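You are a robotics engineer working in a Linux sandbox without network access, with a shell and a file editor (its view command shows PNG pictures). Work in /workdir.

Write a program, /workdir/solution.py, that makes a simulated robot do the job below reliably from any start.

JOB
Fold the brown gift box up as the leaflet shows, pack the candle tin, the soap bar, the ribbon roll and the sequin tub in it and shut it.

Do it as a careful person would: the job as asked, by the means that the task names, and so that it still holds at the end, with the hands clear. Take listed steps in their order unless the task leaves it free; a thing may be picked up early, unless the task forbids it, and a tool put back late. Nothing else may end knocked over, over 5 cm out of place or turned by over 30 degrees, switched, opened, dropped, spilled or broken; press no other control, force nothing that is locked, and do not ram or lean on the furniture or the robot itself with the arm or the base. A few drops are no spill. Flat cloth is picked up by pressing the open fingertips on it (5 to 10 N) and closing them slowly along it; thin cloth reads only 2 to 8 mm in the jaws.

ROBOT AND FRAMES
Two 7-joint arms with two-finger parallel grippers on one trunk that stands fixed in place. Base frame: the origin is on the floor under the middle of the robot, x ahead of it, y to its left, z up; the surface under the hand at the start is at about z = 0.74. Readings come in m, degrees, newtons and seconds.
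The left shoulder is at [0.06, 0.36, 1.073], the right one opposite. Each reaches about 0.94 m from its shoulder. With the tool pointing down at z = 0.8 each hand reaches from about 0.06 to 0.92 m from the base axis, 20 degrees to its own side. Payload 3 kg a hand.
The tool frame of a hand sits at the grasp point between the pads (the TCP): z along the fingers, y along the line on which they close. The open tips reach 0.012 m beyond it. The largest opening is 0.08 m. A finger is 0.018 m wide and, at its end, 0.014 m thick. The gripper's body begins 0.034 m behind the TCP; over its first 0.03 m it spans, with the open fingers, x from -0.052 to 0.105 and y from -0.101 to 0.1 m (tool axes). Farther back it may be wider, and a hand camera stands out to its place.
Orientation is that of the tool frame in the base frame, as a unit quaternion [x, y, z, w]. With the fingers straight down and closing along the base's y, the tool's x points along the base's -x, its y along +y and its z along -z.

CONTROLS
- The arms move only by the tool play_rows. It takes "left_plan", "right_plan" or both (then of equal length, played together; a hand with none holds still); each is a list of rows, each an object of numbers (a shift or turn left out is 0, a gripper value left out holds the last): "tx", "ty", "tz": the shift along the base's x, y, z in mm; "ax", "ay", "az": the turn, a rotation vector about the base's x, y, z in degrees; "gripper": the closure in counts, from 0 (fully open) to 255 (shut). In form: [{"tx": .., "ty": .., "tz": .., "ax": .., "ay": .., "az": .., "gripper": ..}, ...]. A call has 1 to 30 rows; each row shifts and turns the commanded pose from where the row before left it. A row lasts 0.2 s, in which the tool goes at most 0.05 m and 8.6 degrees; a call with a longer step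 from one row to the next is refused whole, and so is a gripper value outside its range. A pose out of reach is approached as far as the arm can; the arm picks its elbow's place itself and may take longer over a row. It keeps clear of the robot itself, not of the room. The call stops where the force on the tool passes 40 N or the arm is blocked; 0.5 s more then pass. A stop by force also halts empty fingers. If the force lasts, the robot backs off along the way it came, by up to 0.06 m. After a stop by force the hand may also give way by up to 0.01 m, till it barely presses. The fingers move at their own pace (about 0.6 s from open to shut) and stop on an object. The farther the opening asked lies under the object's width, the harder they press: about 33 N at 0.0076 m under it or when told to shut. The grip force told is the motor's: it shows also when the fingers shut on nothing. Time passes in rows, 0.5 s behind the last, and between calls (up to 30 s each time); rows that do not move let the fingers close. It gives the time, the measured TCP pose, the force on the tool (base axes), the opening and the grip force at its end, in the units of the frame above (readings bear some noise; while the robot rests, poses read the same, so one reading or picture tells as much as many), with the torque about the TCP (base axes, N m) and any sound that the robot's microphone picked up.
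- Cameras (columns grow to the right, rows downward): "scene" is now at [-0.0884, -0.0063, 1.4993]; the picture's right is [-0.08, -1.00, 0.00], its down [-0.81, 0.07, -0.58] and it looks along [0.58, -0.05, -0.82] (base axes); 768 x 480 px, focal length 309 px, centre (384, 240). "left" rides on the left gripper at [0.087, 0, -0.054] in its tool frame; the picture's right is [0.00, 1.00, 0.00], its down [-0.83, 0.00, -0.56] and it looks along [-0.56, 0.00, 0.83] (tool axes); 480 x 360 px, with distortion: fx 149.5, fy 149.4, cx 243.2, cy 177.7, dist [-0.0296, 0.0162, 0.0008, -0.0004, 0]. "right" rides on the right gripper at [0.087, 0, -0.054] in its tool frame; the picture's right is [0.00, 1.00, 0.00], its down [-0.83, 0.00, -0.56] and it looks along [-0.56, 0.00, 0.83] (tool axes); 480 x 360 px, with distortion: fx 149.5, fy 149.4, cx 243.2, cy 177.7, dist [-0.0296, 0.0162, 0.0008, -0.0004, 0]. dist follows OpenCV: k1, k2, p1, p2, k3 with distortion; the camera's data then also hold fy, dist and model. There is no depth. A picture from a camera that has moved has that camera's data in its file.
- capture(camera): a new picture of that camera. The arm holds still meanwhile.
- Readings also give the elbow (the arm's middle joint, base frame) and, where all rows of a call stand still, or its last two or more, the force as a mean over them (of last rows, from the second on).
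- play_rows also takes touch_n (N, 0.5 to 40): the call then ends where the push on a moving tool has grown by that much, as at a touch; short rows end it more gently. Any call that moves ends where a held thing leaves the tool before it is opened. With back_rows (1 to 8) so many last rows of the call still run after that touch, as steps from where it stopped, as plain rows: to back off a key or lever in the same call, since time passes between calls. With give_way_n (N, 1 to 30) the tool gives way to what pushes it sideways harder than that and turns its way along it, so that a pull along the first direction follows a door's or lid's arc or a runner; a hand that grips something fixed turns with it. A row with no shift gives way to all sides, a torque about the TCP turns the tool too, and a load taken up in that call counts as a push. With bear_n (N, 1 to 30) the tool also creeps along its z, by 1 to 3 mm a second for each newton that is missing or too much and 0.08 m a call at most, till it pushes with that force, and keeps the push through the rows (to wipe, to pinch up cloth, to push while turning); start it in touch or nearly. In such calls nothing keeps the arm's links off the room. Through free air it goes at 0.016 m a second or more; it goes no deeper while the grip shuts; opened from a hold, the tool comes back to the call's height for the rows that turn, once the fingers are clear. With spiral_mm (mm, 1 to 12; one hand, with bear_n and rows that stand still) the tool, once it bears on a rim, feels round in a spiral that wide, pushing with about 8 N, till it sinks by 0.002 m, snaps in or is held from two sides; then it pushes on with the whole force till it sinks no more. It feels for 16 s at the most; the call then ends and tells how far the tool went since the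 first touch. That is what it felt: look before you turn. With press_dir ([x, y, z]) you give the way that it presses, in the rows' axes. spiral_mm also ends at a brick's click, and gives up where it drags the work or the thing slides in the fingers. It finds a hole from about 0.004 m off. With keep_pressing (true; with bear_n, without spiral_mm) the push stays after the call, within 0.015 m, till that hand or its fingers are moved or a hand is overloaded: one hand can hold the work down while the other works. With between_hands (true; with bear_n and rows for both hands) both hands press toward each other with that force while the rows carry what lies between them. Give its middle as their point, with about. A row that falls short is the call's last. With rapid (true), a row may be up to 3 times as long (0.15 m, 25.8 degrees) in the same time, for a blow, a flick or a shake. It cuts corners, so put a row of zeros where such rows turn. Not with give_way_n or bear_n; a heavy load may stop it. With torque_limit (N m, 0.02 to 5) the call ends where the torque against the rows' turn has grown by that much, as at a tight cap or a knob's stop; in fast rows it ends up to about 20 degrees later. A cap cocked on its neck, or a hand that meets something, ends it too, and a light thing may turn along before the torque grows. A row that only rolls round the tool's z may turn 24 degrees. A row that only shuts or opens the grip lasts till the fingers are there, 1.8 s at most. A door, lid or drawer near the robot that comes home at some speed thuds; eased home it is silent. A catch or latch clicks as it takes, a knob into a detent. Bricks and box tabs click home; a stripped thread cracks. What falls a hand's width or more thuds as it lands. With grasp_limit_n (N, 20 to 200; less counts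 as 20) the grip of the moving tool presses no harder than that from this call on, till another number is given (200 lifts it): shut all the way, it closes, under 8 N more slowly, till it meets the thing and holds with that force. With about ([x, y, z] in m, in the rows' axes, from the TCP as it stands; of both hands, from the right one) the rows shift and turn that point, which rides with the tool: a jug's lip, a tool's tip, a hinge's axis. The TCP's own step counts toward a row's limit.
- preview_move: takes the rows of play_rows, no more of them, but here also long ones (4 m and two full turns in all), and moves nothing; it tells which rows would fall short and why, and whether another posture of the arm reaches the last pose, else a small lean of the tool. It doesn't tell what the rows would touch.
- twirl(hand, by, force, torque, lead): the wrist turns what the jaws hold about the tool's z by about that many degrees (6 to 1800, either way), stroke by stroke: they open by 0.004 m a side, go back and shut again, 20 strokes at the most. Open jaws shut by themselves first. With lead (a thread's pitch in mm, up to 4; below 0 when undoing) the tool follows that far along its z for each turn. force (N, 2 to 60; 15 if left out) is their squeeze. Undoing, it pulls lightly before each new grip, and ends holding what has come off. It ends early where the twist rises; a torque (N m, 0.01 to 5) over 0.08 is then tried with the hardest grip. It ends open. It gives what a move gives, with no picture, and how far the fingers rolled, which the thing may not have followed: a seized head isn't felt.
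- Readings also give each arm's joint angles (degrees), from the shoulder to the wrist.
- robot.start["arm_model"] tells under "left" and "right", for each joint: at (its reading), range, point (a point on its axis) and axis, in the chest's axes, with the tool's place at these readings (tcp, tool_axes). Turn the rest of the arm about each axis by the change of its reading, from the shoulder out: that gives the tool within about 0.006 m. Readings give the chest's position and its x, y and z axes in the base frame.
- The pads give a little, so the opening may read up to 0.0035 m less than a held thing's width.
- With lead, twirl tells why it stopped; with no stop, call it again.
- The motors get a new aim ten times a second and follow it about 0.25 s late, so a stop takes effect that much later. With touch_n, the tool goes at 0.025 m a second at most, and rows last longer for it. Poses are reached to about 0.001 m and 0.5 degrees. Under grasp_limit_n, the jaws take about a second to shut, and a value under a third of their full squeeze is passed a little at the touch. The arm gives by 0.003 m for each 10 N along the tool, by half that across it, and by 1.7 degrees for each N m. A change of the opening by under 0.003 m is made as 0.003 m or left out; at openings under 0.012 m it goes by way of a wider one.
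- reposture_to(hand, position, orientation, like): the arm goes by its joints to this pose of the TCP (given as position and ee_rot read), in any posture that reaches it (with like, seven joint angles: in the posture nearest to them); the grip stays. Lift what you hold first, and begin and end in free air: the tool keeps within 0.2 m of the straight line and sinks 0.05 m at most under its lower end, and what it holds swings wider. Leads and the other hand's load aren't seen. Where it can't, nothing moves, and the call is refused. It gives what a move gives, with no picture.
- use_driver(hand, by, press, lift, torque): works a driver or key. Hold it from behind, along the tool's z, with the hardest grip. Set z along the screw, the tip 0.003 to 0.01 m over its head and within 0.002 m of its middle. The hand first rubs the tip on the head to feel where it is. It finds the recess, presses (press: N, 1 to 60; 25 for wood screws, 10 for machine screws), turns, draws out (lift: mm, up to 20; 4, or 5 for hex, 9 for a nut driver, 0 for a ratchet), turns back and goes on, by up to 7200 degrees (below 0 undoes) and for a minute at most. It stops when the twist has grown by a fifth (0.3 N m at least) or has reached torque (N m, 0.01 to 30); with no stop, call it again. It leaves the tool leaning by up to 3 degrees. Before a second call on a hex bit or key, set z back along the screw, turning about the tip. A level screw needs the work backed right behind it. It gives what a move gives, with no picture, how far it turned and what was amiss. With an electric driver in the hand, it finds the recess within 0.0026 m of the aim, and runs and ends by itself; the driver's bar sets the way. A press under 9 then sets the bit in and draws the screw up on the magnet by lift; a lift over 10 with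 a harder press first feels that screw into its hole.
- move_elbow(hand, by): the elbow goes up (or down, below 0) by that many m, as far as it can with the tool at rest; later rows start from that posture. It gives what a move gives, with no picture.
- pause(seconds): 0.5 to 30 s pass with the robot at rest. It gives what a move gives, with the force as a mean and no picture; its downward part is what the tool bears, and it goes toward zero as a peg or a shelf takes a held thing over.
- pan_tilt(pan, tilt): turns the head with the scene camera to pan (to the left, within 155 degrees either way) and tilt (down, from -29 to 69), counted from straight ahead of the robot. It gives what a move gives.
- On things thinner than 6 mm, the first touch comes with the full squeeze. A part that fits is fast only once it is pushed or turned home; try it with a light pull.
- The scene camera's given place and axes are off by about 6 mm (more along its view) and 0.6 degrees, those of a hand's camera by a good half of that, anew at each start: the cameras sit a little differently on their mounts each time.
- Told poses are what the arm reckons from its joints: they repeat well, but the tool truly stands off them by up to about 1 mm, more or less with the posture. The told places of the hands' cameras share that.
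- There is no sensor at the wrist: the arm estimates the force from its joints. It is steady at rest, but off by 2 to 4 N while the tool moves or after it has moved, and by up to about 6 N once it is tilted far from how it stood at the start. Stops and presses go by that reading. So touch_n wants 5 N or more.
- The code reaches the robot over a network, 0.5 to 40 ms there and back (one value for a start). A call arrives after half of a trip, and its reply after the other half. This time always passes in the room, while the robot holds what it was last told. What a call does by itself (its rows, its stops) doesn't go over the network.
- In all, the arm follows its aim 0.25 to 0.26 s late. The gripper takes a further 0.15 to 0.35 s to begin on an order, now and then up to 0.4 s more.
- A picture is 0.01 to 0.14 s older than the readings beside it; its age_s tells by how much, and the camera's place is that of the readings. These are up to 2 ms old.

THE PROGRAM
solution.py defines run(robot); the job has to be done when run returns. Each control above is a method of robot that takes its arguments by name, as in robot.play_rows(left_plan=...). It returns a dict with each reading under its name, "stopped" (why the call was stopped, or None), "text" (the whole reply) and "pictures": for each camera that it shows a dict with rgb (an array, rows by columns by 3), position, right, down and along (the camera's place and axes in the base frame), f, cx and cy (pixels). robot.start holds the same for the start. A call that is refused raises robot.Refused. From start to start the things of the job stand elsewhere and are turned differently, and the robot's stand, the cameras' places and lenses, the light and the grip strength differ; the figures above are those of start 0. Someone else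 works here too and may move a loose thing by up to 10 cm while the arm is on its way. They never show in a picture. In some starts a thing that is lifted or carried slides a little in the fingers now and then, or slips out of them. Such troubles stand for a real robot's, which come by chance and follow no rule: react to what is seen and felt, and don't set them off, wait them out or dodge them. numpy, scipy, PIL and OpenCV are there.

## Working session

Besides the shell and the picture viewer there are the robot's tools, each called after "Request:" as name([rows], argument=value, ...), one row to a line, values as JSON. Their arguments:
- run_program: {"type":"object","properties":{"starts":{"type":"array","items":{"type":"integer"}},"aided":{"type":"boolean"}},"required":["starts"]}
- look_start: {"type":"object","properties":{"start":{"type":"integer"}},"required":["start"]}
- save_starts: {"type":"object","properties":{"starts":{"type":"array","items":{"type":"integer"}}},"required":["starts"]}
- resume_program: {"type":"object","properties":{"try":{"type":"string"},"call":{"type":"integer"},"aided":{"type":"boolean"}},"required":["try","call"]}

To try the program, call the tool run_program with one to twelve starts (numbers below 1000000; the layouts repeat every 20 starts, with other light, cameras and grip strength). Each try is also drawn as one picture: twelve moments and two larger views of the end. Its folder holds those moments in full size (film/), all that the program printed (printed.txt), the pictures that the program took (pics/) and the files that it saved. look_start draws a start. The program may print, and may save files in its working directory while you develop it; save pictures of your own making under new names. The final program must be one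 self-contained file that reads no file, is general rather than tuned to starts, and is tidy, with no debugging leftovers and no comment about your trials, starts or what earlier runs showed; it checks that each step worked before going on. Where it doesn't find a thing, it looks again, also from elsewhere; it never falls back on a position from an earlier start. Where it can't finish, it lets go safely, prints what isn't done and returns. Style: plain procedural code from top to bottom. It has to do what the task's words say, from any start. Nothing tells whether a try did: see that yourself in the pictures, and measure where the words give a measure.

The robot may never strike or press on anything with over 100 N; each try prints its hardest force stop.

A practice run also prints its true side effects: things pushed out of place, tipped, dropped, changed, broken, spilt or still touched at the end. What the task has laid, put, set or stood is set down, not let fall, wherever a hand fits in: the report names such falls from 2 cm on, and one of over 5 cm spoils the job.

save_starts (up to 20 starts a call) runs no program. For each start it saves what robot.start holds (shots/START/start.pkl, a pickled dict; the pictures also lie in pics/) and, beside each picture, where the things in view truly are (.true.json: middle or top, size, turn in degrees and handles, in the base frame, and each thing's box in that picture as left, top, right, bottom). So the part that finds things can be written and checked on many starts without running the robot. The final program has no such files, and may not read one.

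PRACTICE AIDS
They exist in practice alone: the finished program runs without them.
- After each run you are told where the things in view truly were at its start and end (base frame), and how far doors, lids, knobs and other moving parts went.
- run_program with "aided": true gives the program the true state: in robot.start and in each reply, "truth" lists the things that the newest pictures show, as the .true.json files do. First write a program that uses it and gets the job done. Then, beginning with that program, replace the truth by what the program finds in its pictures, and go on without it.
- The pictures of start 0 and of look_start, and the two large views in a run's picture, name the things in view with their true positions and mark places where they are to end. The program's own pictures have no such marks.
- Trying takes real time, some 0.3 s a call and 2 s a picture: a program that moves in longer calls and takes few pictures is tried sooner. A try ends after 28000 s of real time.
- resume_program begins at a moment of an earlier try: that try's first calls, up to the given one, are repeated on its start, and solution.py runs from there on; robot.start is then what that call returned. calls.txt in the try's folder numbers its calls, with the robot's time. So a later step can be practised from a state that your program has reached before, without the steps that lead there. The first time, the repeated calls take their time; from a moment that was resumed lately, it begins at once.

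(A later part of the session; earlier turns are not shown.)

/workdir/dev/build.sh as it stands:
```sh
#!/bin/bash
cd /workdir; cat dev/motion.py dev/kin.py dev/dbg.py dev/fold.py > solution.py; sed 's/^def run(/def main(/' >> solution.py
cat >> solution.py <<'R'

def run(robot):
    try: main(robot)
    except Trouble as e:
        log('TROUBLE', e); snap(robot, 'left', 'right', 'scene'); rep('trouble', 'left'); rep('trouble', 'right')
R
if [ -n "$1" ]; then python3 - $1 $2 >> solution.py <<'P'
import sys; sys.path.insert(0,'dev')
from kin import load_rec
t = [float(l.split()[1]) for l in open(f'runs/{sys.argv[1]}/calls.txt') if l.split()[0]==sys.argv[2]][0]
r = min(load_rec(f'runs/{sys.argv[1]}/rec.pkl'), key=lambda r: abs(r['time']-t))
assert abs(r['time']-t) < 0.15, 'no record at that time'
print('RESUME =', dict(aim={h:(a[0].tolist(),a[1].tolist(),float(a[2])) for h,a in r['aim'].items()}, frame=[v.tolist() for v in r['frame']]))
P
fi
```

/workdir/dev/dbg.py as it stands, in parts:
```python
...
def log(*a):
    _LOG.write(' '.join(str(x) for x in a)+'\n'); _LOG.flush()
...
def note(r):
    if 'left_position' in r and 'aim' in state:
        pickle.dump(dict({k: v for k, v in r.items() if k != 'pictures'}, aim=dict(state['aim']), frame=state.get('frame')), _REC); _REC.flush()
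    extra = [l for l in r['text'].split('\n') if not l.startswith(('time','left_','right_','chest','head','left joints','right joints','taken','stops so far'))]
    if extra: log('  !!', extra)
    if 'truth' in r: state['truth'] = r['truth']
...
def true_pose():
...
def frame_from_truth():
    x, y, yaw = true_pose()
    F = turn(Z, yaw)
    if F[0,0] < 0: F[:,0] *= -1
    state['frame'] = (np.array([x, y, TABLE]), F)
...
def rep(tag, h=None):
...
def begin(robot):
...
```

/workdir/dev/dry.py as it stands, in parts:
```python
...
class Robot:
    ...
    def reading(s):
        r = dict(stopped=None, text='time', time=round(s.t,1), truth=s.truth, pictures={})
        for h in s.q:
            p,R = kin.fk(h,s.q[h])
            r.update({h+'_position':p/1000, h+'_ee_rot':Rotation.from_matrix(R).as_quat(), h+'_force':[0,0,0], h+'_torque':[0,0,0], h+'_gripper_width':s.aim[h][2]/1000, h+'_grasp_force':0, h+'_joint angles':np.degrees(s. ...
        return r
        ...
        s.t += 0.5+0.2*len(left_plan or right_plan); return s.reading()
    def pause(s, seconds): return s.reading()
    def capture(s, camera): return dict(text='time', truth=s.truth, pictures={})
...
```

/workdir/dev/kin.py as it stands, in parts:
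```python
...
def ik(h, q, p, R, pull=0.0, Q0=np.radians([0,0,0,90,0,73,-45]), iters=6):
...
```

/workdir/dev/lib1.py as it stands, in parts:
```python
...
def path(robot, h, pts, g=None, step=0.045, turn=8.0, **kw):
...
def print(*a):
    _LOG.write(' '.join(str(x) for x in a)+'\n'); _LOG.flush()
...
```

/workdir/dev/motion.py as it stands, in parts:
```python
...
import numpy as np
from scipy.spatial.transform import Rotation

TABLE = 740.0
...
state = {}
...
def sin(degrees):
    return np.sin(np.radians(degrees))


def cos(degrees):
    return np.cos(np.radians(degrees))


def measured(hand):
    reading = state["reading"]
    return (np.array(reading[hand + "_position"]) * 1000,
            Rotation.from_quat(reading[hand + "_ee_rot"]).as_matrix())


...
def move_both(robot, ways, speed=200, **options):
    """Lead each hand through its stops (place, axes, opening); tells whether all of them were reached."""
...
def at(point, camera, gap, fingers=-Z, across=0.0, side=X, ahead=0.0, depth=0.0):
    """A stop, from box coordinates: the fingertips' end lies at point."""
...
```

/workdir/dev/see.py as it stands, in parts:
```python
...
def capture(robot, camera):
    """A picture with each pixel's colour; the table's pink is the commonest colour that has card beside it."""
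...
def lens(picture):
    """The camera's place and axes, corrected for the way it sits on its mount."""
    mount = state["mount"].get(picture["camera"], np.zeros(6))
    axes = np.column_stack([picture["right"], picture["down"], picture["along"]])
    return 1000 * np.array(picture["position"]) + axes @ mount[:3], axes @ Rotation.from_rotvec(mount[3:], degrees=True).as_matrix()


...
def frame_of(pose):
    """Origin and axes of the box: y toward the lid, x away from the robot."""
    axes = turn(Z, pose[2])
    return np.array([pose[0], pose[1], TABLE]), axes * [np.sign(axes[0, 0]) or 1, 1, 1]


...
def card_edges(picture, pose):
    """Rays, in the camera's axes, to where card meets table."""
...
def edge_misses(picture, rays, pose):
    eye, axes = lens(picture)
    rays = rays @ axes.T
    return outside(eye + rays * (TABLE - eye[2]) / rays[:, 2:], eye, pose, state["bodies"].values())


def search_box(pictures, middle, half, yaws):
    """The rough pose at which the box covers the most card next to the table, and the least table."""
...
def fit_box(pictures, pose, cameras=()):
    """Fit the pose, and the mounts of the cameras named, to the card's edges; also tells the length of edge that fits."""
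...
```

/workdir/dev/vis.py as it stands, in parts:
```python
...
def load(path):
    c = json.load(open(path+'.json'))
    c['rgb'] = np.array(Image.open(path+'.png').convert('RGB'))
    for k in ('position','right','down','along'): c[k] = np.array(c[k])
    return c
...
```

```bash
cd /workdir; sed -i 's/^from scipy.spatial.transform import Rotation$/from scipy.optimize import least_squares\nfrom scipy.spatial import ConvexHull\nfrom scipy.spatial.transform import Rotation/' dev/motion.py
sed -i 's#dev/dbg.py dev/fold.py#dev/dbg.py dev/see.py dev/fold.py#' dev/build.sh
python3 - <<'E'
s=open('/workdir/dev/dry.py').read()
s=s.replace("    def pause(s, seconds)","""    def move_elbow(s, hand, by):
        for _ in range(30): s.q[hand],_ = kin.ik(hand, s.q[hand]*[1,1,0.7,1,0.7,1,1], *s.aim[hand][:2])
        return s.reading()
    def pan_tilt(s, pan, tilt): return s.reading()
    def pause(s, seconds)""")
open('/workdir/dev/dry.py','w').write(s)
E
dev/build.sh <<'E'
def run(robot):
    begin(robot); frame_from_truth()
    o, F = state['frame']; log('true', true_pose())
    state['frame'] = o + 80*F[:,1], np.eye(3)
    sides = {'left': 1, 'right': -1}
    shots = []
    for x, y, z, roll in ((-60, 250, 260, 0), (0, 150, 140, -70), (0, 130, 130, 90)):
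        move_both(robot, {h: [at((x, s*y, z), -X*cos(roll) + s*Y*sin(roll), 80)] for h, s in sides.items()}); rep(f'view {roll}')
        for h in ('left','right','scene')[:3 if roll == 0 else 2]:
            shots.append(robot.capture(camera=h)); note(shots[-1])
    pickle.dump(shots, open('shots.pkl','wb'))
    for h in sides:
        log(state['reading'][h+'_joint angles'], measured(h)[0])
        state['reading'] = robot.move_elbow(hand=h, by=0.3); note(state['reading']); rep('elbow')
        log(state['reading'][h+'_joint angles'], measured(h)[0])
E
python3 dev/dry.py 0 1 2 4 7 9 10 14 15
```

```text
== start 0
view 0  LIM 9 r4
view -70  LIM 6 l7
== start 1
view -70  LIM 7 r7
== start 2
== start 4
view -70  LIM 6 r7
== start 7
== start 9
view -70  LIM 9 l7
== start 10
== start 14
== start 15
```

```bash
cd /workdir; sed -i 's/(0, 150, 140, -70)/(0, 160, 140, -60)/; s/(-60, 250, 260, 0)/(-30, 270, 260, 0)/' solution.py; python3 dev/dry.py 0 2 7 10 14 15
```

```text
== start 0
view -60  LIM 12 r4
== start 2
== start 7
== start 10
== start 14
== start 15
```

Request:
run_program(starts=[0,2,7,10,14,15], aided=true)

```text
start 0: the program ran to its end; ended at 10 s after 12 calls; force stops 0; side effects: none; picture: runs/041_start0/film.png
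truly, at the start (base frame, m): brown gift box middle [0.424, -0.176, 0.741], turned 0.0 degrees; candle tin middle [0.391, -0.443, 0.753], turned -52.0 degrees; brown gift box inside top [0.424, -0.175, 0.743], turned 0.0 degrees; soap bar middle [0.513, -0.528, 0.752], turned -93.0 degrees; ribbon roll middle [0.441, 0.303, 0.75], turned -176.0 degrees; sequin tub middle [0.361, 0.258, 0.752], turned 78.0 degrees; brown gift box wall top middle [0.423, -0.324, 0.741], turned to -0.0 degrees (shut 90.0, open 0.0); brown gift box front wall middle [0.423, -0.294, 0.741], turned to -0.0 degrees (shut 90.0, open 0.0); brown gift box inner wall middle [0.423, -0.354, 0.741], turned to -0.0 degrees (shut 90.0, open 0.0); brown gift box right front ear middle [0.546, -0.294, 0.741], turned to -0.0 degrees (shut 90.0, open 0.0); brown gift box left front ear middle [0.3, -0.293, 0.741], turned to -0.0 degrees (shut 90.0, open 0.0); gift box leaflet middle [0.727, -0.123, 0.873], turned -94.0 degrees; brown gift box right lid wing middle [0.538, 0.058, 0.741], turned to 0.0 degrees (shut 90.0, open 0.0); brown gift box right side middle [0.547, -0.177, 0.741], turned to 0.0 degrees (shut 90.0, open 0.0); brown gift box left side middle [0.301, -0.176, 0.741], turned to 0.0 degrees (shut 90.0, open 0.0); brown gift box right back ear middle [0.548, -0.059, 0.741], turned to 0.0 degrees (shut 90.0, open 0.0)
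truly, at the end (base frame, m): brown gift box middle [0.424, -0.176, 0.741], turned 0.0 degrees; candle tin middle [0.391, -0.443, 0.753], turned -52.0 degrees; brown gift box inside top [0.424, -0.175, 0.743], turned 0.0 degrees; soap bar middle [0.513, -0.528, 0.752], turned -93.0 degrees; ribbon roll middle [0.441, 0.303, 0.75], turned -176.0 degrees; sequin tub middle [0.361, 0.258, 0.752], turned 78.0 degrees; brown gift box lid middle [0.425, 0.055, 0.741], turned to 0.0 degrees (shut 90.0, open 0.0); brown gift box front wall middle [0.423, -0.294, 0.741], turned to -0.0 degrees (shut 90.0, open 0.0); brown gift box back wall middle [0.425, -0.058, 0.741], turned to -0.0 degrees (shut 90.0, open 0.0); brown gift box wall top middle [0.423, -0.324, 0.741], turned to -0.0 degrees (shut 90.0, open 0.0); brown gift box left lid wing middle [0.312, 0.059, 0.741], turned to 0.0 degrees (shut 90.0, open 0.0); brown gift box right lid wing middle [0.538, 0.058, 0.741], turned to 0.0 degrees (shut 90.0, open 0.0); brown gift box inner wall middle [0.423, -0.354, 0.741], turned to -0.0 degrees (shut 90.0, open 0.0); brown gift box lid flap middle [0.426, 0.164, 0.741], turned to 0.0 degrees (shut 90.0, open 0.0); brown gift box right side middle [0.547, -0.177, 0.741], turned to 0.0 degrees (shut 90.0, open 0.0); brown gift box left side middle [0.301, -0.176, 0.741], turned to 0.0 degrees (shut 90.0, open 0.0)
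truly, parts that move: brown gift box wall top turns from 90 (shut) to 0 (open) degrees: -0 at the start, -0 to -0 on the way, -0 at the end; brown gift box front wall turns from 90 (shut) to 0 (open) degrees: -0 at the start, -0 to -0 on the way, -0 at the end; brown gift box inner wall turns from 90 (shut) to 0 (open) degrees: -0 at the start, -0 to -0 on the way, -0 at the end; brown gift box right front ear turns from 90 (shut) to 0 (open) degrees: -0 at the start, -0 to -0 on the way, -0 at the end; brown gift box left front ear turns from 90 (shut) to 0 (open) degrees: -0 at the start, -0 to -0 on the way, -0 at the end; brown gift box right lid wing turns from 90 (shut) to 0 (open) degrees: 0 at the start, 0 to 0 on the way, 0 at the end; brown gift box right side turns from 90 (shut) to 0 (open) degrees: 0 at the start, 0 to 0 on the way, 0 at the end; brown gift box left side turns from 90 (shut) to 0 (open) degrees: 0 at the start, 0 to 0 on the way, 0 at the end

start 2: the program ran to its end; ended at 11 s after 12 calls; force stops 0; side effects: none; picture: runs/041_start2/film.png
truly, at the start (base frame, m): brown gift box middle [0.493, 0.062, 0.741], turned 149.0 degrees; candle tin middle [0.646, -0.44, 0.753], turned 39.0 degrees; brown gift box inside top [0.493, 0.06, 0.743], turned 149.0 degrees; soap bar middle [0.425, -0.457, 0.752], turned -109.0 degrees; ribbon roll middle [0.559, 0.32, 0.75], turned -39.0 degrees; sequin tub middle [0.451, 0.365, 0.752], turned 15.0 degrees; brown gift box left lid wing middle [0.468, -0.198, 0.741], turned to 0.0 degrees (shut 90.0, open 0.0); brown gift box inner wall middle [0.586, 0.213, 0.741], turned to -0.0 degrees (shut 90.0, open 0.0); brown gift box wall top middle [0.57, 0.188,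 0.741], turned to -0.0 degrees (shut 90.0, open 0.0); brown gift box front wall middle [0.555, 0.163, 0.741], turned to -0.0 degrees (shut 90.0, open 0.0); brown gift box left back ear middle [0.538, -0.103, 0.741], turned to 0.0 degrees (shut 90.0, open 0.0); brown gift box right front ear middle [0.449, 0.226, 0.741], turned to 0.0 degrees (shut 90.0, open 0.0); brown gift box lid middle [0.373, -0.136, 0.741], turned to 0.0 degrees (shut 90.0, open 0.0); brown gift box lid flap middle [0.317, -0.229, 0.741], turned to 0.0 degrees (shut 90.0, open 0.0); brown gift box back wall middle [0.432, -0.04, 0.741], turned to -0.0 degrees (shut 90.0, open 0.0); brown gift box left front ear middle [0.66, 0.098, 0.741], turned to -0.0 degrees (shut 90.0, open 0.0)
truly, at the end (base frame, m): brown gift box middle [0.493, 0.062, 0.741], turned 149.0 degrees; candle tin middle [0.646, -0.44, 0.753], turned 39.0 degrees; brown gift box inside top [0.493, 0.06, 0.743], turned 149.0 degrees; soap bar middle [0.425, -0.457, 0.752], turned -109.0 degrees; ribbon roll middle [0.559, 0.32, 0.75], turned -39.0 degrees; sequin tub middle [0.451, 0.365, 0.752], turned 15.0 degrees; brown gift box left lid wing middle [0.468, -0.198, 0.741], turned to 0.0 degrees (shut 90.0, open 0.0); brown gift box right side middle [0.388, 0.126, 0.741], turned to 0.0 degrees (shut 90.0, open 0.0); brown gift box lid middle [0.373, -0.136, 0.741], turned to 0.0 degrees (shut 90.0, open 0.0); brown gift box left back ear middle [0.538, -0.103, 0.741], turned to 0.0 degrees (shut 90.0, open 0.0); brown gift box back wall middle [0.432, -0.04, 0.741], turned to -0.0 degrees (shut 90.0, open 0.0); brown gift box right front ear middle [0.449, 0.226, 0.741], turned to 0.0 degrees (shut 90.0, open 0.0);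 brown gift box front wall middle [0.555, 0.163, 0.741], turned to -0.0 degrees (shut 90.0, open 0.0); brown gift box wall top middle [0.57, 0.188, 0.741], turned to -0.0 degrees (shut 90.0, open 0.0); brown gift box right back ear middle [0.327, 0.025, 0.741], turned to 0.0 degrees (shut 90.0, open 0.0); brown gift box inner wall middle [0.586, 0.213, 0.741], turned to -0.0 degrees (shut 90.0, open 0.0)
truly, parts that move: brown gift box left lid wing turns from 90 (shut) to 0 (open) degrees: 0 at the start, 0 to 0 on the way, 0 at the end; brown gift box inner wall turns from 90 (shut) to 0 (open) degrees: -0 at the start, -0 to -0 on the way, -0 at the end; brown gift box wall top turns from 90 (shut) to 0 (open) degrees: -0 at the start, -0 to -0 on the way, -0 at the end; brown gift box front wall turns from 90 (shut) to 0 (open) degrees: -0 at the start, -0 to -0 on the way, -0 at the end; brown gift box left back ear turns from 90 (shut) to 0 (open) degrees: 0 at the start, 0 to 0 on the way, 0 at the end; brown gift box right front ear turns from 90 (shut) to 0 (open) degrees: 0 at the start, 0 to 0 on the way, 0 at the end; brown gift box lid turns from 90 (shut) to 0 (open) degrees: 0 at the start, 0 to 0 on the way, 0 at the end; brown gift box lid flap turns from 90 (shut) to 0 (open) degrees: 0 at the start, 0 to 0 on the way, 0 at the end

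start 7: the program ran to its end; ended at 10 s after 12 calls; force stops 0; side effects: none; picture: runs/041_start7/film.png
truly, at the start (base frame, m): brown gift box middle [0.684, -0.043, 0.741], turned -17.0 degrees; candle tin middle [0.677, -0.326, 0.753], turned 0.0 degrees; brown gift box inside top [0.685, -0.041, 0.743], turned -17.0 degrees; soap bar middle [0.706, -0.418, 0.752], turned -162.0 degrees; ribbon roll middle [0.677, 0.436, 0.75], turned 160.0 degrees; sequin tub middle [0.639, 0.35, 0.752], turned 156.0 degrees; brown gift box inner wall middle [0.631, -0.212, 0.741], turned to -0.0 degrees (shut 90.0, open 0.0); brown gift box wall top middle [0.64, -0.184, 0.741], turned to -0.0 degrees (shut 90.0, open 0.0); brown gift box left front ear middle [0.532, -0.118, 0.741], turned to -0.0 degrees (shut 90.0, open 0.0); brown gift box front wall middle [0.649, -0.155, 0.741], turned to -0.0 degrees (shut 90.0, open 0.0); brown gift box left lid wing middle [0.647, 0.215, 0.741], turned to 0.0 degrees (shut 90.0, open 0.0); brown gift box left back ear middle [0.602, 0.106, 0.741], turned to 0.0 degrees (shut 90.0, open 0.0); brown gift box right front ear middle [0.766, -0.192, 0.741], turned to -0.0 degrees (shut 90.0, open 0.0); brown gift box left side middle [0.567, -0.006, 0.741], turned to 0.0 degrees (shut 90.0, open 0.0); brown gift box lid middle [0.754, 0.178, 0.741], turned to 0.0 degrees (shut 90.0, open 0.0); brown gift box back wall middle [0.72, 0.07, 0.741], turned to -0.0 degrees (shut 90.0, open 0.0)
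truly, at the end (base frame, m): brown gift box middle [0.684, -0.043, 0.741], turned -17.0 degrees; candle tin middle [0.677, -0.326, 0.753], turned 0.0 degrees; brown gift box inside top [0.685, -0.041, 0.743], turned -17.0 degrees; soap bar middle [0.706, -0.418, 0.752], turned -162.0 degrees; ribbon roll middle [0.677, 0.436, 0.75], turned 160.0 degrees; sequin tub middle [0.639, 0.35, 0.752], turned 156.0 degrees; brown gift box lid middle [0.754, 0.178, 0.741], turned to 0.0 degrees (shut 90.0, open 0.0); brown gift box left lid wing middle [0.647, 0.215, 0.741], turned to 0.0 degrees (shut 90.0, open 0.0); brown gift box front wall middle [0.649, -0.155, 0.741], turned to -0.0 degrees (shut 90.0, open 0.0); brown gift box back wall middle [0.72, 0.07, 0.741], turned to -0.0 degrees (shut 90.0, open 0.0); brown gift box right side middle [0.802, -0.08, 0.741], turned to 0.0 degrees (shut 90.0, open 0.0); brown gift box right front ear middle [0.766, -0.192, 0.741], turned to -0.0 degrees (shut 90.0, open 0.0); brown gift box wall top middle [0.64, -0.184, 0.741], turned to -0.0 degrees (shut 90.0, open 0.0); brown gift box left back ear middle [0.602, 0.106, 0.741], turned to 0.0 degrees (shut 90.0, open 0.0); brown gift box inner wall middle [0.631, -0.212, 0.741], turned to -0.0 degrees (shut 90.0, open 0.0); brown gift box lid flap middle [0.787, 0.281, 0.741], turned to 0.0 degrees (shut 90.0, open 0.0)
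truly, parts that move: brown gift box inner wall turns from 90 (shut) to 0 (open) degrees: -0 at the start, -0 to -0 on the way, -0 at the end; brown gift box wall top turns from 90 (shut) to 0 (open) degrees: -0 at the start, -0 to -0 on the way, -0 at the end; brown gift box left front ear turns from 90 (shut) to 0 (open) degrees: -0 at the start, -0 to -0 on the way, -0 at the end; brown gift box front wall turns from 90 (shut) to 0 (open) degrees: -0 at the start, -0 to -0 on the way, -0 at the end; brown gift box left lid wing turns from 90 (shut) to 0 (open) degrees: 0 at the start, 0 to 0 on the way, 0 at the end; brown gift box left back ear turns from 90 (shut) to 0 (open) degrees: 0 at the start, 0 to 0 on the way, 0 at the end; brown gift box right front ear turns from 90 (shut) to 0 (open) degrees: -0 at the start, -0 to -0 on the way, -0 at the end; brown gift box left side turns from 90 (shut) to 0 (open) degrees: 0 at the start, 0 to 0 on the way, 0 at the end

start 10: the program ran to its end; ended at 10 s after 12 calls; force stops 0; side effects: none; picture: runs/041_start10/film.png
truly, at the start (base frame, m): brown gift box middle [0.498, -0.01, 0.741], turned -150.0 degrees; candle tin middle [0.531, -0.422, 0.753], turned -120.0 degrees; brown gift box inside top [0.499, -0.011, 0.743], turned -150.0 degrees; soap bar middle [0.773, -0.256, 0.752], turned -167.0 degrees; ribbon roll middle [0.511, 0.392, 0.75], turned 64.0 degrees; sequin tub middle [0.388, 0.271, 0.752], turned 15.0 degrees; brown gift box inner wall middle [0.41, 0.144, 0.741], turned to -0.0 degrees (shut 90.0, open 0.0); brown gift box left front ear middle [0.547, 0.153, 0.741], turned to -0.0 degrees (shut 90.0, open 0.0); brown gift box wall top middle [0.425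, 0.119, 0.741], turned to -0.0 degrees (shut 90.0, open 0.0); brown gift box front wall middle [0.44, 0.093, 0.741], turned to -0.0 degrees (shut 90.0, open 0.0); brown gift box right lid wing middle [0.517, -0.269, 0.741], turned to 0.0 degrees (shut 90.0, open 0.0); brown gift box lid middle [0.613, -0.21, 0.741], turned to 0.0 degrees (shut 90.0, open 0.0); brown gift box left side middle [0.605, 0.051, 0.741], turned to 0.0 degrees (shut 90.0, open 0.0); brown gift box right front ear middle [0.333, 0.031, 0.741], turned to -0.0 degrees (shut 90.0, open 0.0); brown gift box lid flap middle [0.667, -0.305, 0.741], turned to 0.0 degrees (shut 90.0, open 0.0); brown gift box back wall middle [0.557, -0.112, 0.741], turned to -0.0 degrees (shut 90.0, open 0.0)
truly, at the end (base frame, m): brown gift box middle [0.498, -0.01, 0.741], turned -150.0 degrees; candle tin middle [0.531, -0.422, 0.753], turned -120.0 degrees; brown gift box inside top [0.499, -0.011, 0.743], turned -150.0 degrees; soap bar middle [0.773, -0.256, 0.752], turned -167.0 degrees; ribbon roll middle [0.511, 0.392, 0.75], turned 64.0 degrees; sequin tub middle [0.388, 0.271, 0.752], turned 15.0 degrees; brown gift box right lid wing middle [0.517, -0.269, 0.741], turned to 0.0 degrees (shut 90.0, open 0.0); brown gift box left side middle [0.605, 0.051, 0.741], turned to 0.0 degrees (shut 90.0, open 0.0); brown gift box lid middle [0.613, -0.21, 0.741], turned to 0.0 degrees (shut 90.0, open 0.0); brown gift box right back ear middle [0.45, -0.173, 0.741], turned to 0.0 degrees (shut 90.0, open 0.0); brown gift box back wall middle [0.557, -0.112, 0.741], turned to -0.0 degrees (shut 90.0, open 0.0); brown gift box left front ear middle [0.547, 0.153, 0.741], turned to -0.0 degrees (shut 90.0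, open 0.0); brown gift box front wall middle [0.44, 0.093, 0.741], turned to -0.0 degrees (shut 90.0, open 0.0); brown gift box wall top middle [0.425, 0.119, 0.741], turned to -0.0 degrees (shut 90.0, open 0.0); brown gift box inner wall middle [0.41, 0.144, 0.741], turned to -0.0 degrees (shut 90.0, open 0.0); brown gift box left back ear middle [0.663, -0.051, 0.741], turned to 0.0 degrees (shut 90.0, open 0.0)
truly, parts that move: brown gift box inner wall turns from 90 (shut) to 0 (open) degrees: -0 at the start, -0 to -0 on the way, -0 at the end; brown gift box left front ear turns from 90 (shut) to 0 (open) degrees: -0 at the start, -0 to -0 on the way, -0 at the end; brown gift box wall top turns from 90 (shut) to 0 (open) degrees: -0 at the start, -0 to -0 on the way, -0 at the end; brown gift box front wall turns from 90 (shut) to 0 (open) degrees: -0 at the start, -0 to -0 on the way, -0 at the end; brown gift box right lid wing turns from 90 (shut) to 0 (open) degrees: 0 at the start, 0 to 0 on the way, 0 at the end; brown gift box lid turns from 90 (shut) to 0 (open) degrees: 0 at the start, 0 to 0 on the way, 0 at the end; brown gift box left side turns from 90 (shut) to 0 (open) degrees: 0 at the start, 0 to 0 on the way, 0 at the end; brown gift box right front ear turns from 90 (shut) to 0 (open) degrees: -0 at the start, -0 to -0 on the way, -0 at the end

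start 14: the program ran to its end; ended at 12 s after 12 calls; force stops 0; side effects: none; picture: runs/041_start14/film.png
truly, at the start (base frame, m): brown gift box middle [0.644, 0.04, 0.741], turned 28.0 degrees; candle tin middle [0.842, -0.303, 0.753], turned -137.0 degrees; brown gift box inside top [0.643, 0.042, 0.743], turned 28.0 degrees; soap bar middle [0.64, -0.457, 0.752], turned -13.0 degrees; ribbon roll middle [0.597, 0.483, 0.75], turned -75.0 degrees; sequin tub middle [0.722, 0.418, 0.752], turned -93.0 degrees; brown gift box left front ear middle [0.591, -0.121, 0.741], turned to -0.0 degrees (shut 90.0, open 0.0); brown gift box left lid wing middle [0.433, 0.194, 0.741], turned to 0.0 degrees (shut 90.0, open 0.0); brown gift box lid middle [0.534, 0.244, 0.741], turned to 0.0 degrees (shut 90.0, open 0.0); brown gift box lid flap middle [0.482, 0.339, 0.741], turned to 0.0 degrees (shut 90.0, open 0.0); brown gift box left side middle [0.535, -0.018, 0.741], turned to 0.0 degrees (shut 90.0, open 0.0); brown gift box left back ear middle [0.479, 0.085, 0.741], turned to 0.0 degrees (shut 90.0, open 0.0); brown gift box back wall middle [0.587, 0.145, 0.741], turned to -0.0 degrees (shut 90.0, open 0.0); brown gift box right lid wing middle [0.631, 0.301, 0.741], turned to 0.0 degrees (shut 90.0, open 0.0); brown gift box front wall middle [0.7, -0.064, 0.741], turned to -0.0 degrees (shut 90.0, open 0.0); brown gift box wall top middle [0.714, -0.09, 0.741], turned to -0.0 degrees (shut 90.0, open 0.0)
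truly, at the end (base frame, m): brown gift box middle [0.644, 0.04, 0.741], turned 28.0 degrees; candle tin middle [0.842, -0.303, 0.753], turned -137.0 degrees; brown gift box inside top [0.643, 0.042, 0.743], turned 28.0 degrees; soap bar middle [0.64, -0.457, 0.752], turned -13.0 degrees; ribbon roll middle [0.597, 0.483, 0.75], turned -75.0 degrees; sequin tub middle [0.722, 0.418, 0.752], turned -93.0 degrees; brown gift box right lid wing middle [0.631, 0.301, 0.741], turned to 0.0 degrees (shut 90.0, open 0.0); brown gift box lid middle [0.534, 0.244, 0.741], turned to 0.0 degrees (shut 90.0, open 0.0); brown gift box left side middle [0.535, -0.018, 0.741], turned to 0.0 degrees (shut 90.0, open 0.0); brown gift box back wall middle [0.587, 0.145, 0.741], turned to -0.0 degrees (shut 90.0, open 0.0); brown gift box right back ear middle [0.696, 0.202, 0.741], turned to 0.0 degrees (shut 90.0, open 0.0); brown gift box front wall middle [0.7, -0.064, 0.741], turned to -0.0 degrees (shut 90.0, open 0.0); brown gift box left front ear middle [0.591, -0.121, 0.741], turned to -0.0 degrees (shut 90.0, open 0.0); brown gift box wall top middle [0.714, -0.09, 0.741], turned to -0.0 degrees (shut 90.0, open 0.0); brown gift box inner wall middle [0.728, -0.116, 0.741], turned to -0.0 degrees (shut 90.0, open 0.0); brown gift box lid flap middle [0.482, 0.339, 0.741], turned to 0.0 degrees (shut 90.0, open 0.0)
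truly, parts that move: brown gift box left front ear turns from 90 (shut) to 0 (open) degrees: -0 at the start, -0 to -0 on the way, -0 at the end; brown gift box left lid wing turns from 90 (shut) to 0 (open) degrees: 0 at the start, 0 to 0 on the way, 0 at the end; brown gift box lid turns from 90 (shut) to 0 (open) degrees: 0 at the start, 0 to 0 on the way, 0 at the end; brown gift box lid flap turns from 90 (shut) to 0 (open) degrees: 0 at the start, 0 to 0 on the way, 0 at the end; brown gift box left side turns from 90 (shut) to 0 (open) degrees: 0 at the start, 0 to 0 on the way, 0 at the end; brown gift box left back ear turns from 90 (shut) to 0 (open) degrees: 0 at the start, 0 to 0 on the way, 0 at the end; brown gift box back wall turns from 90 (shut) to 0 (open) degrees: -0 at the start, -0 to -0 on the way, -0 at the end; brown gift box right lid wing turns from 90 (shut) to 0 (open) degrees: 0 at the start, 0 to 0 on the way, 0 at the end

start 15: the program ran to its end; ended at 10 s after 12 calls; force stops 0; side effects: none; picture: runs/041_start15/film.png
truly, at the start (base frame, m): brown gift box middle [0.592, 0.023, 0.741], turned 28.0 degrees; candle tin middle [0.535, -0.355, 0.753], turned 95.0 degrees; brown gift box inside top [0.591, 0.024, 0.743], turned 28.0 degrees; soap bar middle [0.479, -0.461, 0.752], turned -60.0 degrees; ribbon roll middle [0.491, 0.47, 0.75], turned 45.0 degrees; sequin tub middle [0.61, 0.449, 0.752], turned 40.0 degrees; brown gift box lid middle [0.485, 0.228, 0.741], turned to 0.0 degrees (shut 90.0, open 0.0); brown gift box lid flap middle [0.434, 0.324, 0.741], turned to 0.0 degrees (shut 90.0, open 0.0); brown gift box left lid wing middle [0.383, 0.179, 0.741], turned to 0.0 degrees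 (shut 90.0, open 0.0); brown gift box right lid wing middle [0.583, 0.283, 0.741], turned to 0.0 degrees (shut 90.0, open 0.0); brown gift box back wall middle [0.537, 0.128, 0.741], turned to -0.0 degrees (shut 90.0, open 0.0); brown gift box left front ear middle [0.537, -0.138, 0.741], turned to -0.0 degrees (shut 90.0, open 0.0); brown gift box inner wall middle [0.674, -0.134, 0.741], turned to -0.0 degrees (shut 90.0, open 0.0); brown gift box wall top middle [0.661, -0.108, 0.741], turned to -0.0 degrees (shut 90.0, open 0.0); brown gift box left back ear middle [0.428, 0.07, 0.741], turned to 0.0 degrees (shut 90.0, open 0.0); brown gift box right back ear middle [0.646, 0.184, 0.741], turned to 0.0 degrees (shut 90.0, open 0.0)
truly, at the end (base frame, m): brown gift box middle [0.592, 0.023, 0.741], turned 28.0 degrees; candle tin middle [0.535, -0.355, 0.753], turned 95.0 degrees; brown gift box inside top [0.591, 0.024, 0.743], turned 28.0 degrees; soap bar middle [0.479, -0.461, 0.752], turned -60.0 degrees; ribbon roll middle [0.491, 0.47, 0.75], turned 45.0 degrees; sequin tub middle [0.61, 0.449, 0.752], turned 40.0 degrees; brown gift box right lid wing middle [0.583, 0.283, 0.741], turned to 0.0 degrees (shut 90.0, open 0.0); brown gift box lid middle [0.485, 0.228, 0.741], turned to 0.0 degrees (shut 90.0, open 0.0); brown gift box left side middle [0.483, -0.034, 0.741], turned to 0.0 degrees (shut 90.0, open 0.0); brown gift box back wall middle [0.537, 0.128, 0.741], turned to -0.0 degrees (shut 90.0, open 0.0); brown gift box right back ear middle [0.646, 0.184, 0.741], turned to 0.0 degrees (shut 90.0, open 0.0); brown gift box front wall middle [0.647, -0.082, 0.741], turned to -0.0 degrees (shut 90.0, open 0.0); brown gift box left front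 ear middle [0.537, -0.138, 0.741], turned to -0.0 degrees (shut 90.0, open 0.0); brown gift box wall top middle [0.661, -0.108, 0.741], turned to -0.0 degrees (shut 90.0, open 0.0); brown gift box inner wall middle [0.674, -0.134, 0.741], turned to -0.0 degrees (shut 90.0, open 0.0); brown gift box lid flap middle [0.434, 0.324, 0.741], turned to 0.0 degrees (shut 90.0, open 0.0)
truly, parts that move: brown gift box lid turns from 90 (shut) to 0 (open) degrees: 0 at the start, 0 to 0 on the way, 0 at the end; brown gift box lid flap turns from 90 (shut) to 0 (open) degrees: 0 at the start, 0 to 0 on the way, 0 at the end; brown gift box left lid wing turns from 90 (shut) to 0 (open) degrees: 0 at the start, 0 to 0 on the way, 0 at the end; brown gift box right lid wing turns from 90 (shut) to 0 (open) degrees: 0 at the start, 0 to 0 on the way, 0 at the end; brown gift box back wall turns from 90 (shut) to 0 (open) degrees: -0 at the start, -0 to -0 on the way, -0 at the end; brown gift box left front ear turns from 90 (shut) to 0 (open) degrees: -0 at the start, -0 to -0 on the way, -0 at the end; brown gift box inner wall turns from 90 (shut) to 0 (open) degrees: -0 at the start, -0 to -0 on the way, -0 at the end; brown gift box wall top turns from 90 (shut) to 0 (open) degrees: -0 at the start, -0 to -0 on the way, -0 at the end
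```

```bash
cd /workdir; cat runs/041_start{0,14}/log.txt; python3 - <<'E'
import pickle, numpy as np
from PIL import Image
rows=[]
for n in (0,14):
    S=pickle.load(open(f'runs/041_start{n}/shots.pkl','rb'))
    P=[list(s['pictures'].values())[0]['rgb'] for s in S]
    rows.append(np.hstack([P[0],P[3],P[5]])); rows.append(np.hstack([P[1],P[4],P[6]]))
Image.fromarray(np.vstack(rows)).save('/tmp/v.png')
E
```

```text
true [ 423.6 -176.3   -0.3]
view 0 t=1.9  | box [ -0.1 -79.7   1. ] 0 0
view -60 t=4.1  | box [ -0.1 -79.7   1. ] 0 0 LIM 12 r4
view 90 t=8.4  | box [ -0.1 -79.7   1. ] 0 0
[11.9, 10.1, 29.2, 139.3, -9.6, 32.2, -41.2] [424.5  32.8 882.7]
  !! ['left hand out of reach, approached as far as the arm can: row 1']
elbow t=9.3  | box [ -0.1 -79.7   1. ] 0 0
[11.9, 10.2, 29.2, 139.3, -9.7, 32.2, -41.2] [424.8  32.9 882.3]
[10.4, -5.2, 10.3, 158.4, 1.7, 26.7, -70.8] [ 424.5 -225.7  882.5]
  !! ['right hand out of reach, approached as far as the arm can: row 1']
elbow t=10.1  | box [ -0.1 -79.7   1. ] 0 0
[10.4, -5.2, 10.3, 158.4, 1.7, 26.7, -70.8] [ 424.6 -225.7  882.6]
true [643.6  40.6  28.3]
view 0 t=2.3  | box [ 38.4 -71.1   1. ] 28 0
view -60 t=5.3  | box [ 38.4 -71.1   1. ] 28 0
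view 90 t=9.7  | box [ 38.4 -71.1   1. ] 28 0
[-9.4, 19.3, 21.6, 125.3, -12.0, 37.2, -69.2] [606.3 240.7 882.4]
  !! ['left hand out of reach, approached as far as the arm can: row 1']
elbow t=10.5  | box [ 38.4 -71.1   1. ] 28 0
[-9.3, 19.2, 21.5, 125.3, -12.0, 37.2, -69.0] [606.2 240.6 882.5]
[7.3, 33.0, 27.1, 105.2, -19.9, 46.6, -45.4] [605.6 -18.3 882.9]
  !! ['right hand out of reach, approached as far as the arm can: row 1']
elbow t=11.6  | box [ 38.4 -71.1   1. ] 28 0
[15.2, 31.2, 18.3, 105.5, -13.0, 45.5, -49.6] [605.7 -18.6 882.9]
```

View /tmp/v.png

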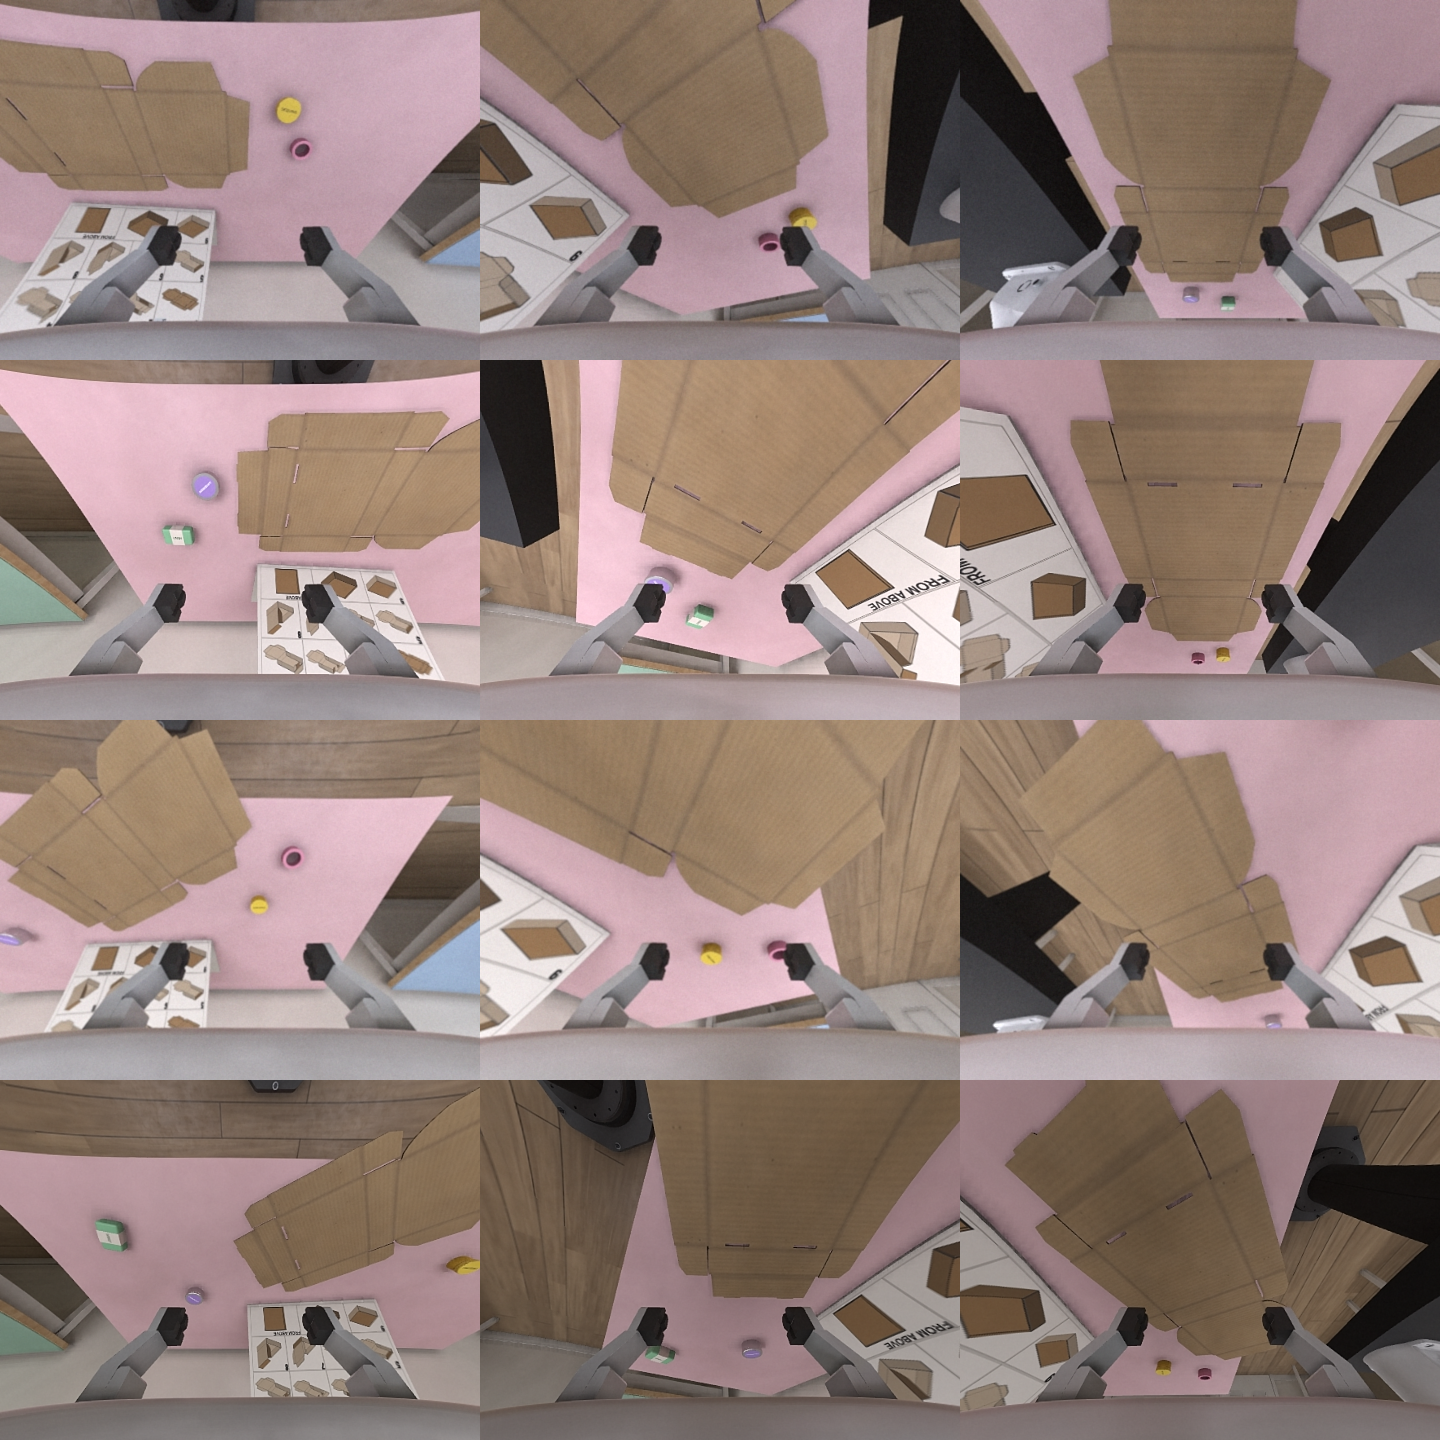

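```bash
cd /workdir; cat > /tmp/common.py <<'E'
import sys, json, pickle, time, os; sys.path.insert(0,'/workdir/dev')
os.makedirs('/tmp/dry',exist_ok=True); os.chdir('/tmp/dry')
exec(''.join(open(f'/workdir/dev/{n}.py').read() for n in ('motion','kin','dbg','see')))
os.chdir('/workdir')
from PIL import Image
np.set_printoptions(suppress=True, precision=2, linewidth=220)
L = pickle.load(open('dev/layouts.pkl','rb'))
class R:
    def __init__(s,r): s.r=r
    def capture(s,camera): return s.r
def load(n, run='041'):
    state.update(pink={},mount={},bodies=dict(PANELS))
    S=pickle.load(open(f'runs/{run}_start{n}/shots.pkl','rb'))
    P=[capture(R(s),list(s['pictures'])[0]) for s in S]
    state['truth']=[t for s in S for t in s['truth']]
    return P, true_pose()
E
cat > /tmp/t2.py <<'E'
exec(open('/tmp/common.py').read())
allp=[]
for n in (0,2,7,10,14,15):
    P,tp=load(n); H=[p for p in P if p['camera']!='scene']; t=time.time()
    d=lambda p:(p-tp+180)%360-180
    p0=search_box(P[:3],tp+[30,-20,0],100,tp[2]+np.arange(-7,8,2))
    p1,l1=fit_box(H,p0)
    p,l=fit_box(H,p0,('left','right'))
    print(n,d(p0),d(p1),l1,d(p),l,state['mount'],'%.1f'%(time.time()-t))
    print('   ',*[f'{d(a)} {b:.0f}' for a,b in (fit_box([q],p) for q in H)])
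    for q in H:
        eye,ax=lens(q); rr=card_edges(q,p); m=edge_misses(q,rr,p); rr=rr@ax.T; pts=eye+rr*(TABLE+1.4-eye[2])/rr[:,2:]; o,F=frame_of(p); k=np.linalg.norm(rr,axis=1)<330; allp.append(np.c_[((pts-o)@F)[:,:2],m][k])
A=np.vstack(allp); A=A[(abs(A[:,0])<165)&(A[:,1]>-215)&(A[:,1]<375)]
S=5; img=np.zeros((170*S,600*S)); np.add.at(img,((abs(A[:,0])*S).astype(int),((A[:,1]+220)*S).astype(int)),1)
img=cv2.GaussianBlur(img,(0,0),1.5); img=np.dstack([np.clip(255-img*900,0,255).astype(np.uint8)]*3).copy()
for b in PANELS.values():
    h=cv2.convexHull(np.int32(np.c_[(b[:,1]+220)*S,b[:,0]*S])); cv2.polylines(img,[h],True,(255,0,0),1)
Image.fromarray(np.vstack([img[:,:1500],img[:,1500:]])).save('/tmp/v.png')
E
python3 /tmp/t2.py
```

```text
0 [-2.  0. -1.] [-1.14  0.83 -0.12] 4560.0 [ 0.53  0.09 -0.06] 6931.5 {'left': array([ 0.6 ,  0.23,  3.83,  0.09,  0.13, -0.34]), 'right': array([ 0.09,  0.67,  3.89, -0.03, -0.18, -0.04])} 2.6
    [ 0.32 -0.66 -0.16] 1376 [0.57 0.9  0.01] 1356 [ 0.08  0.17 -0.12] 864 [ 0.26  0.05 -0.02] 682 [ 0.86  0.19 -0.03] 1281 [ 0.67  0.35 -0.1 ] 1293
2 [ 2.  0. -1.] [-1.31 -0.73 -0.12] 3184.5 [ 0.53  0.53 -0.13] 6088.5 {'left': array([ 0.77,  1.83, -2.34, -0.5 ,  0.19, -0.12]), 'right': array([ 2.09, -0.59,  2.57, -0.27,  0.07, -0.09])} 2.2
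    [ 0.4   0.09 -0.26] 1290 [ 0.65  1.16 -0.07] 1314 [0.56 0.37 0.04] 819 [ 0.76  0.45 -0.25] 618 [ 0.49  0.33 -0.05] 1100 [ 0.75  0.75 -0.11] 1119
7 [-2.  0.  1.] [-0.31 -3.07  0.22] 3372.0 [ 0.61 -0.26 -0.05] 6799.5 {'left': array([ 3.83,  1.32, -4.17,  0.02, -0.15,  0.1 ]), 'right': array([ 0.47, -0.11,  6.78, -0.01,  0.02,  0.06])} 2.5
    [ 0.64 -1.11 -0.14] 1479 [1.03 0.31 0.06] 1418 [ 0.34 -0.22 -0.02] 966 [ 0.   -0.21  0.03] 645 [ 0.61 -0.06 -0.08] 1340 [ 0.66 -0.13 -0.05] 1080
10 [ 2. -4.  1.] [ 2.34 -4.04 -0.23] 3696.0 [ 1.   -1.58  0.22] 7405.5 {'left': array([ 3.16, -0.16, -7.33,  0.04, -0.17, -0.17]), 'right': array([ 4.35, -0.29,  1.75, -0.17,  0.05, -0.07])} 2.4
    [ 1.28 -1.7   0.23] 1708 [ 0.55 -1.02  0.36] 1510 [ 0.5  -1.57  0.09] 674 [ 1.37 -1.78  0.12] 951 [ 0.89 -1.61  0.17] 1220 [ 1.29 -1.68  0.17] 1582
14 [-2.  0.  1.] [ 0.21 -1.65 -0.3 ] 3961.5 [-0.98 -0.54 -0.02] 6267.0 {'left': array([-2.94,  0.16, -0.16,  0.02, -0.15, -0.03]), 'right': array([-2.42, -2.48,  1.72, -0.32,  0.58,  0.12])} 2.3
    [-0.9  -0.91 -0.09] 1368 [-0.83 -0.08  0.14] 1305 [-1.01 -0.18 -0.01] 602 [-1.01 -0.82 -0.06] 826 [-0.97 -0.35 -0.01] 1092 [-0.98 -0.89 -0.07] 1144
15 [-2. -4. -1.] [-1.    0.89 -0.26] 3901.5 [-0.15  0.21 -0.06] 7984.5 {'left': array([-2.13, -1.89, -5.23, -0.  , -0.18, -0.02]), 'right': array([ 0.52, -0.07, -1.71, -0.43,  0.  ,  0.02])} 2.5
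    [-0.21 -0.43 -0.13] 1920 [0.04 0.52 0.07] 1560 [0.16 0.92 0.09] 848 [-0.15  0.   -0.06] 879 [ 0.02  0.31 -0.03] 1576 [-0.04 -0.13 -0.12] 1474
```

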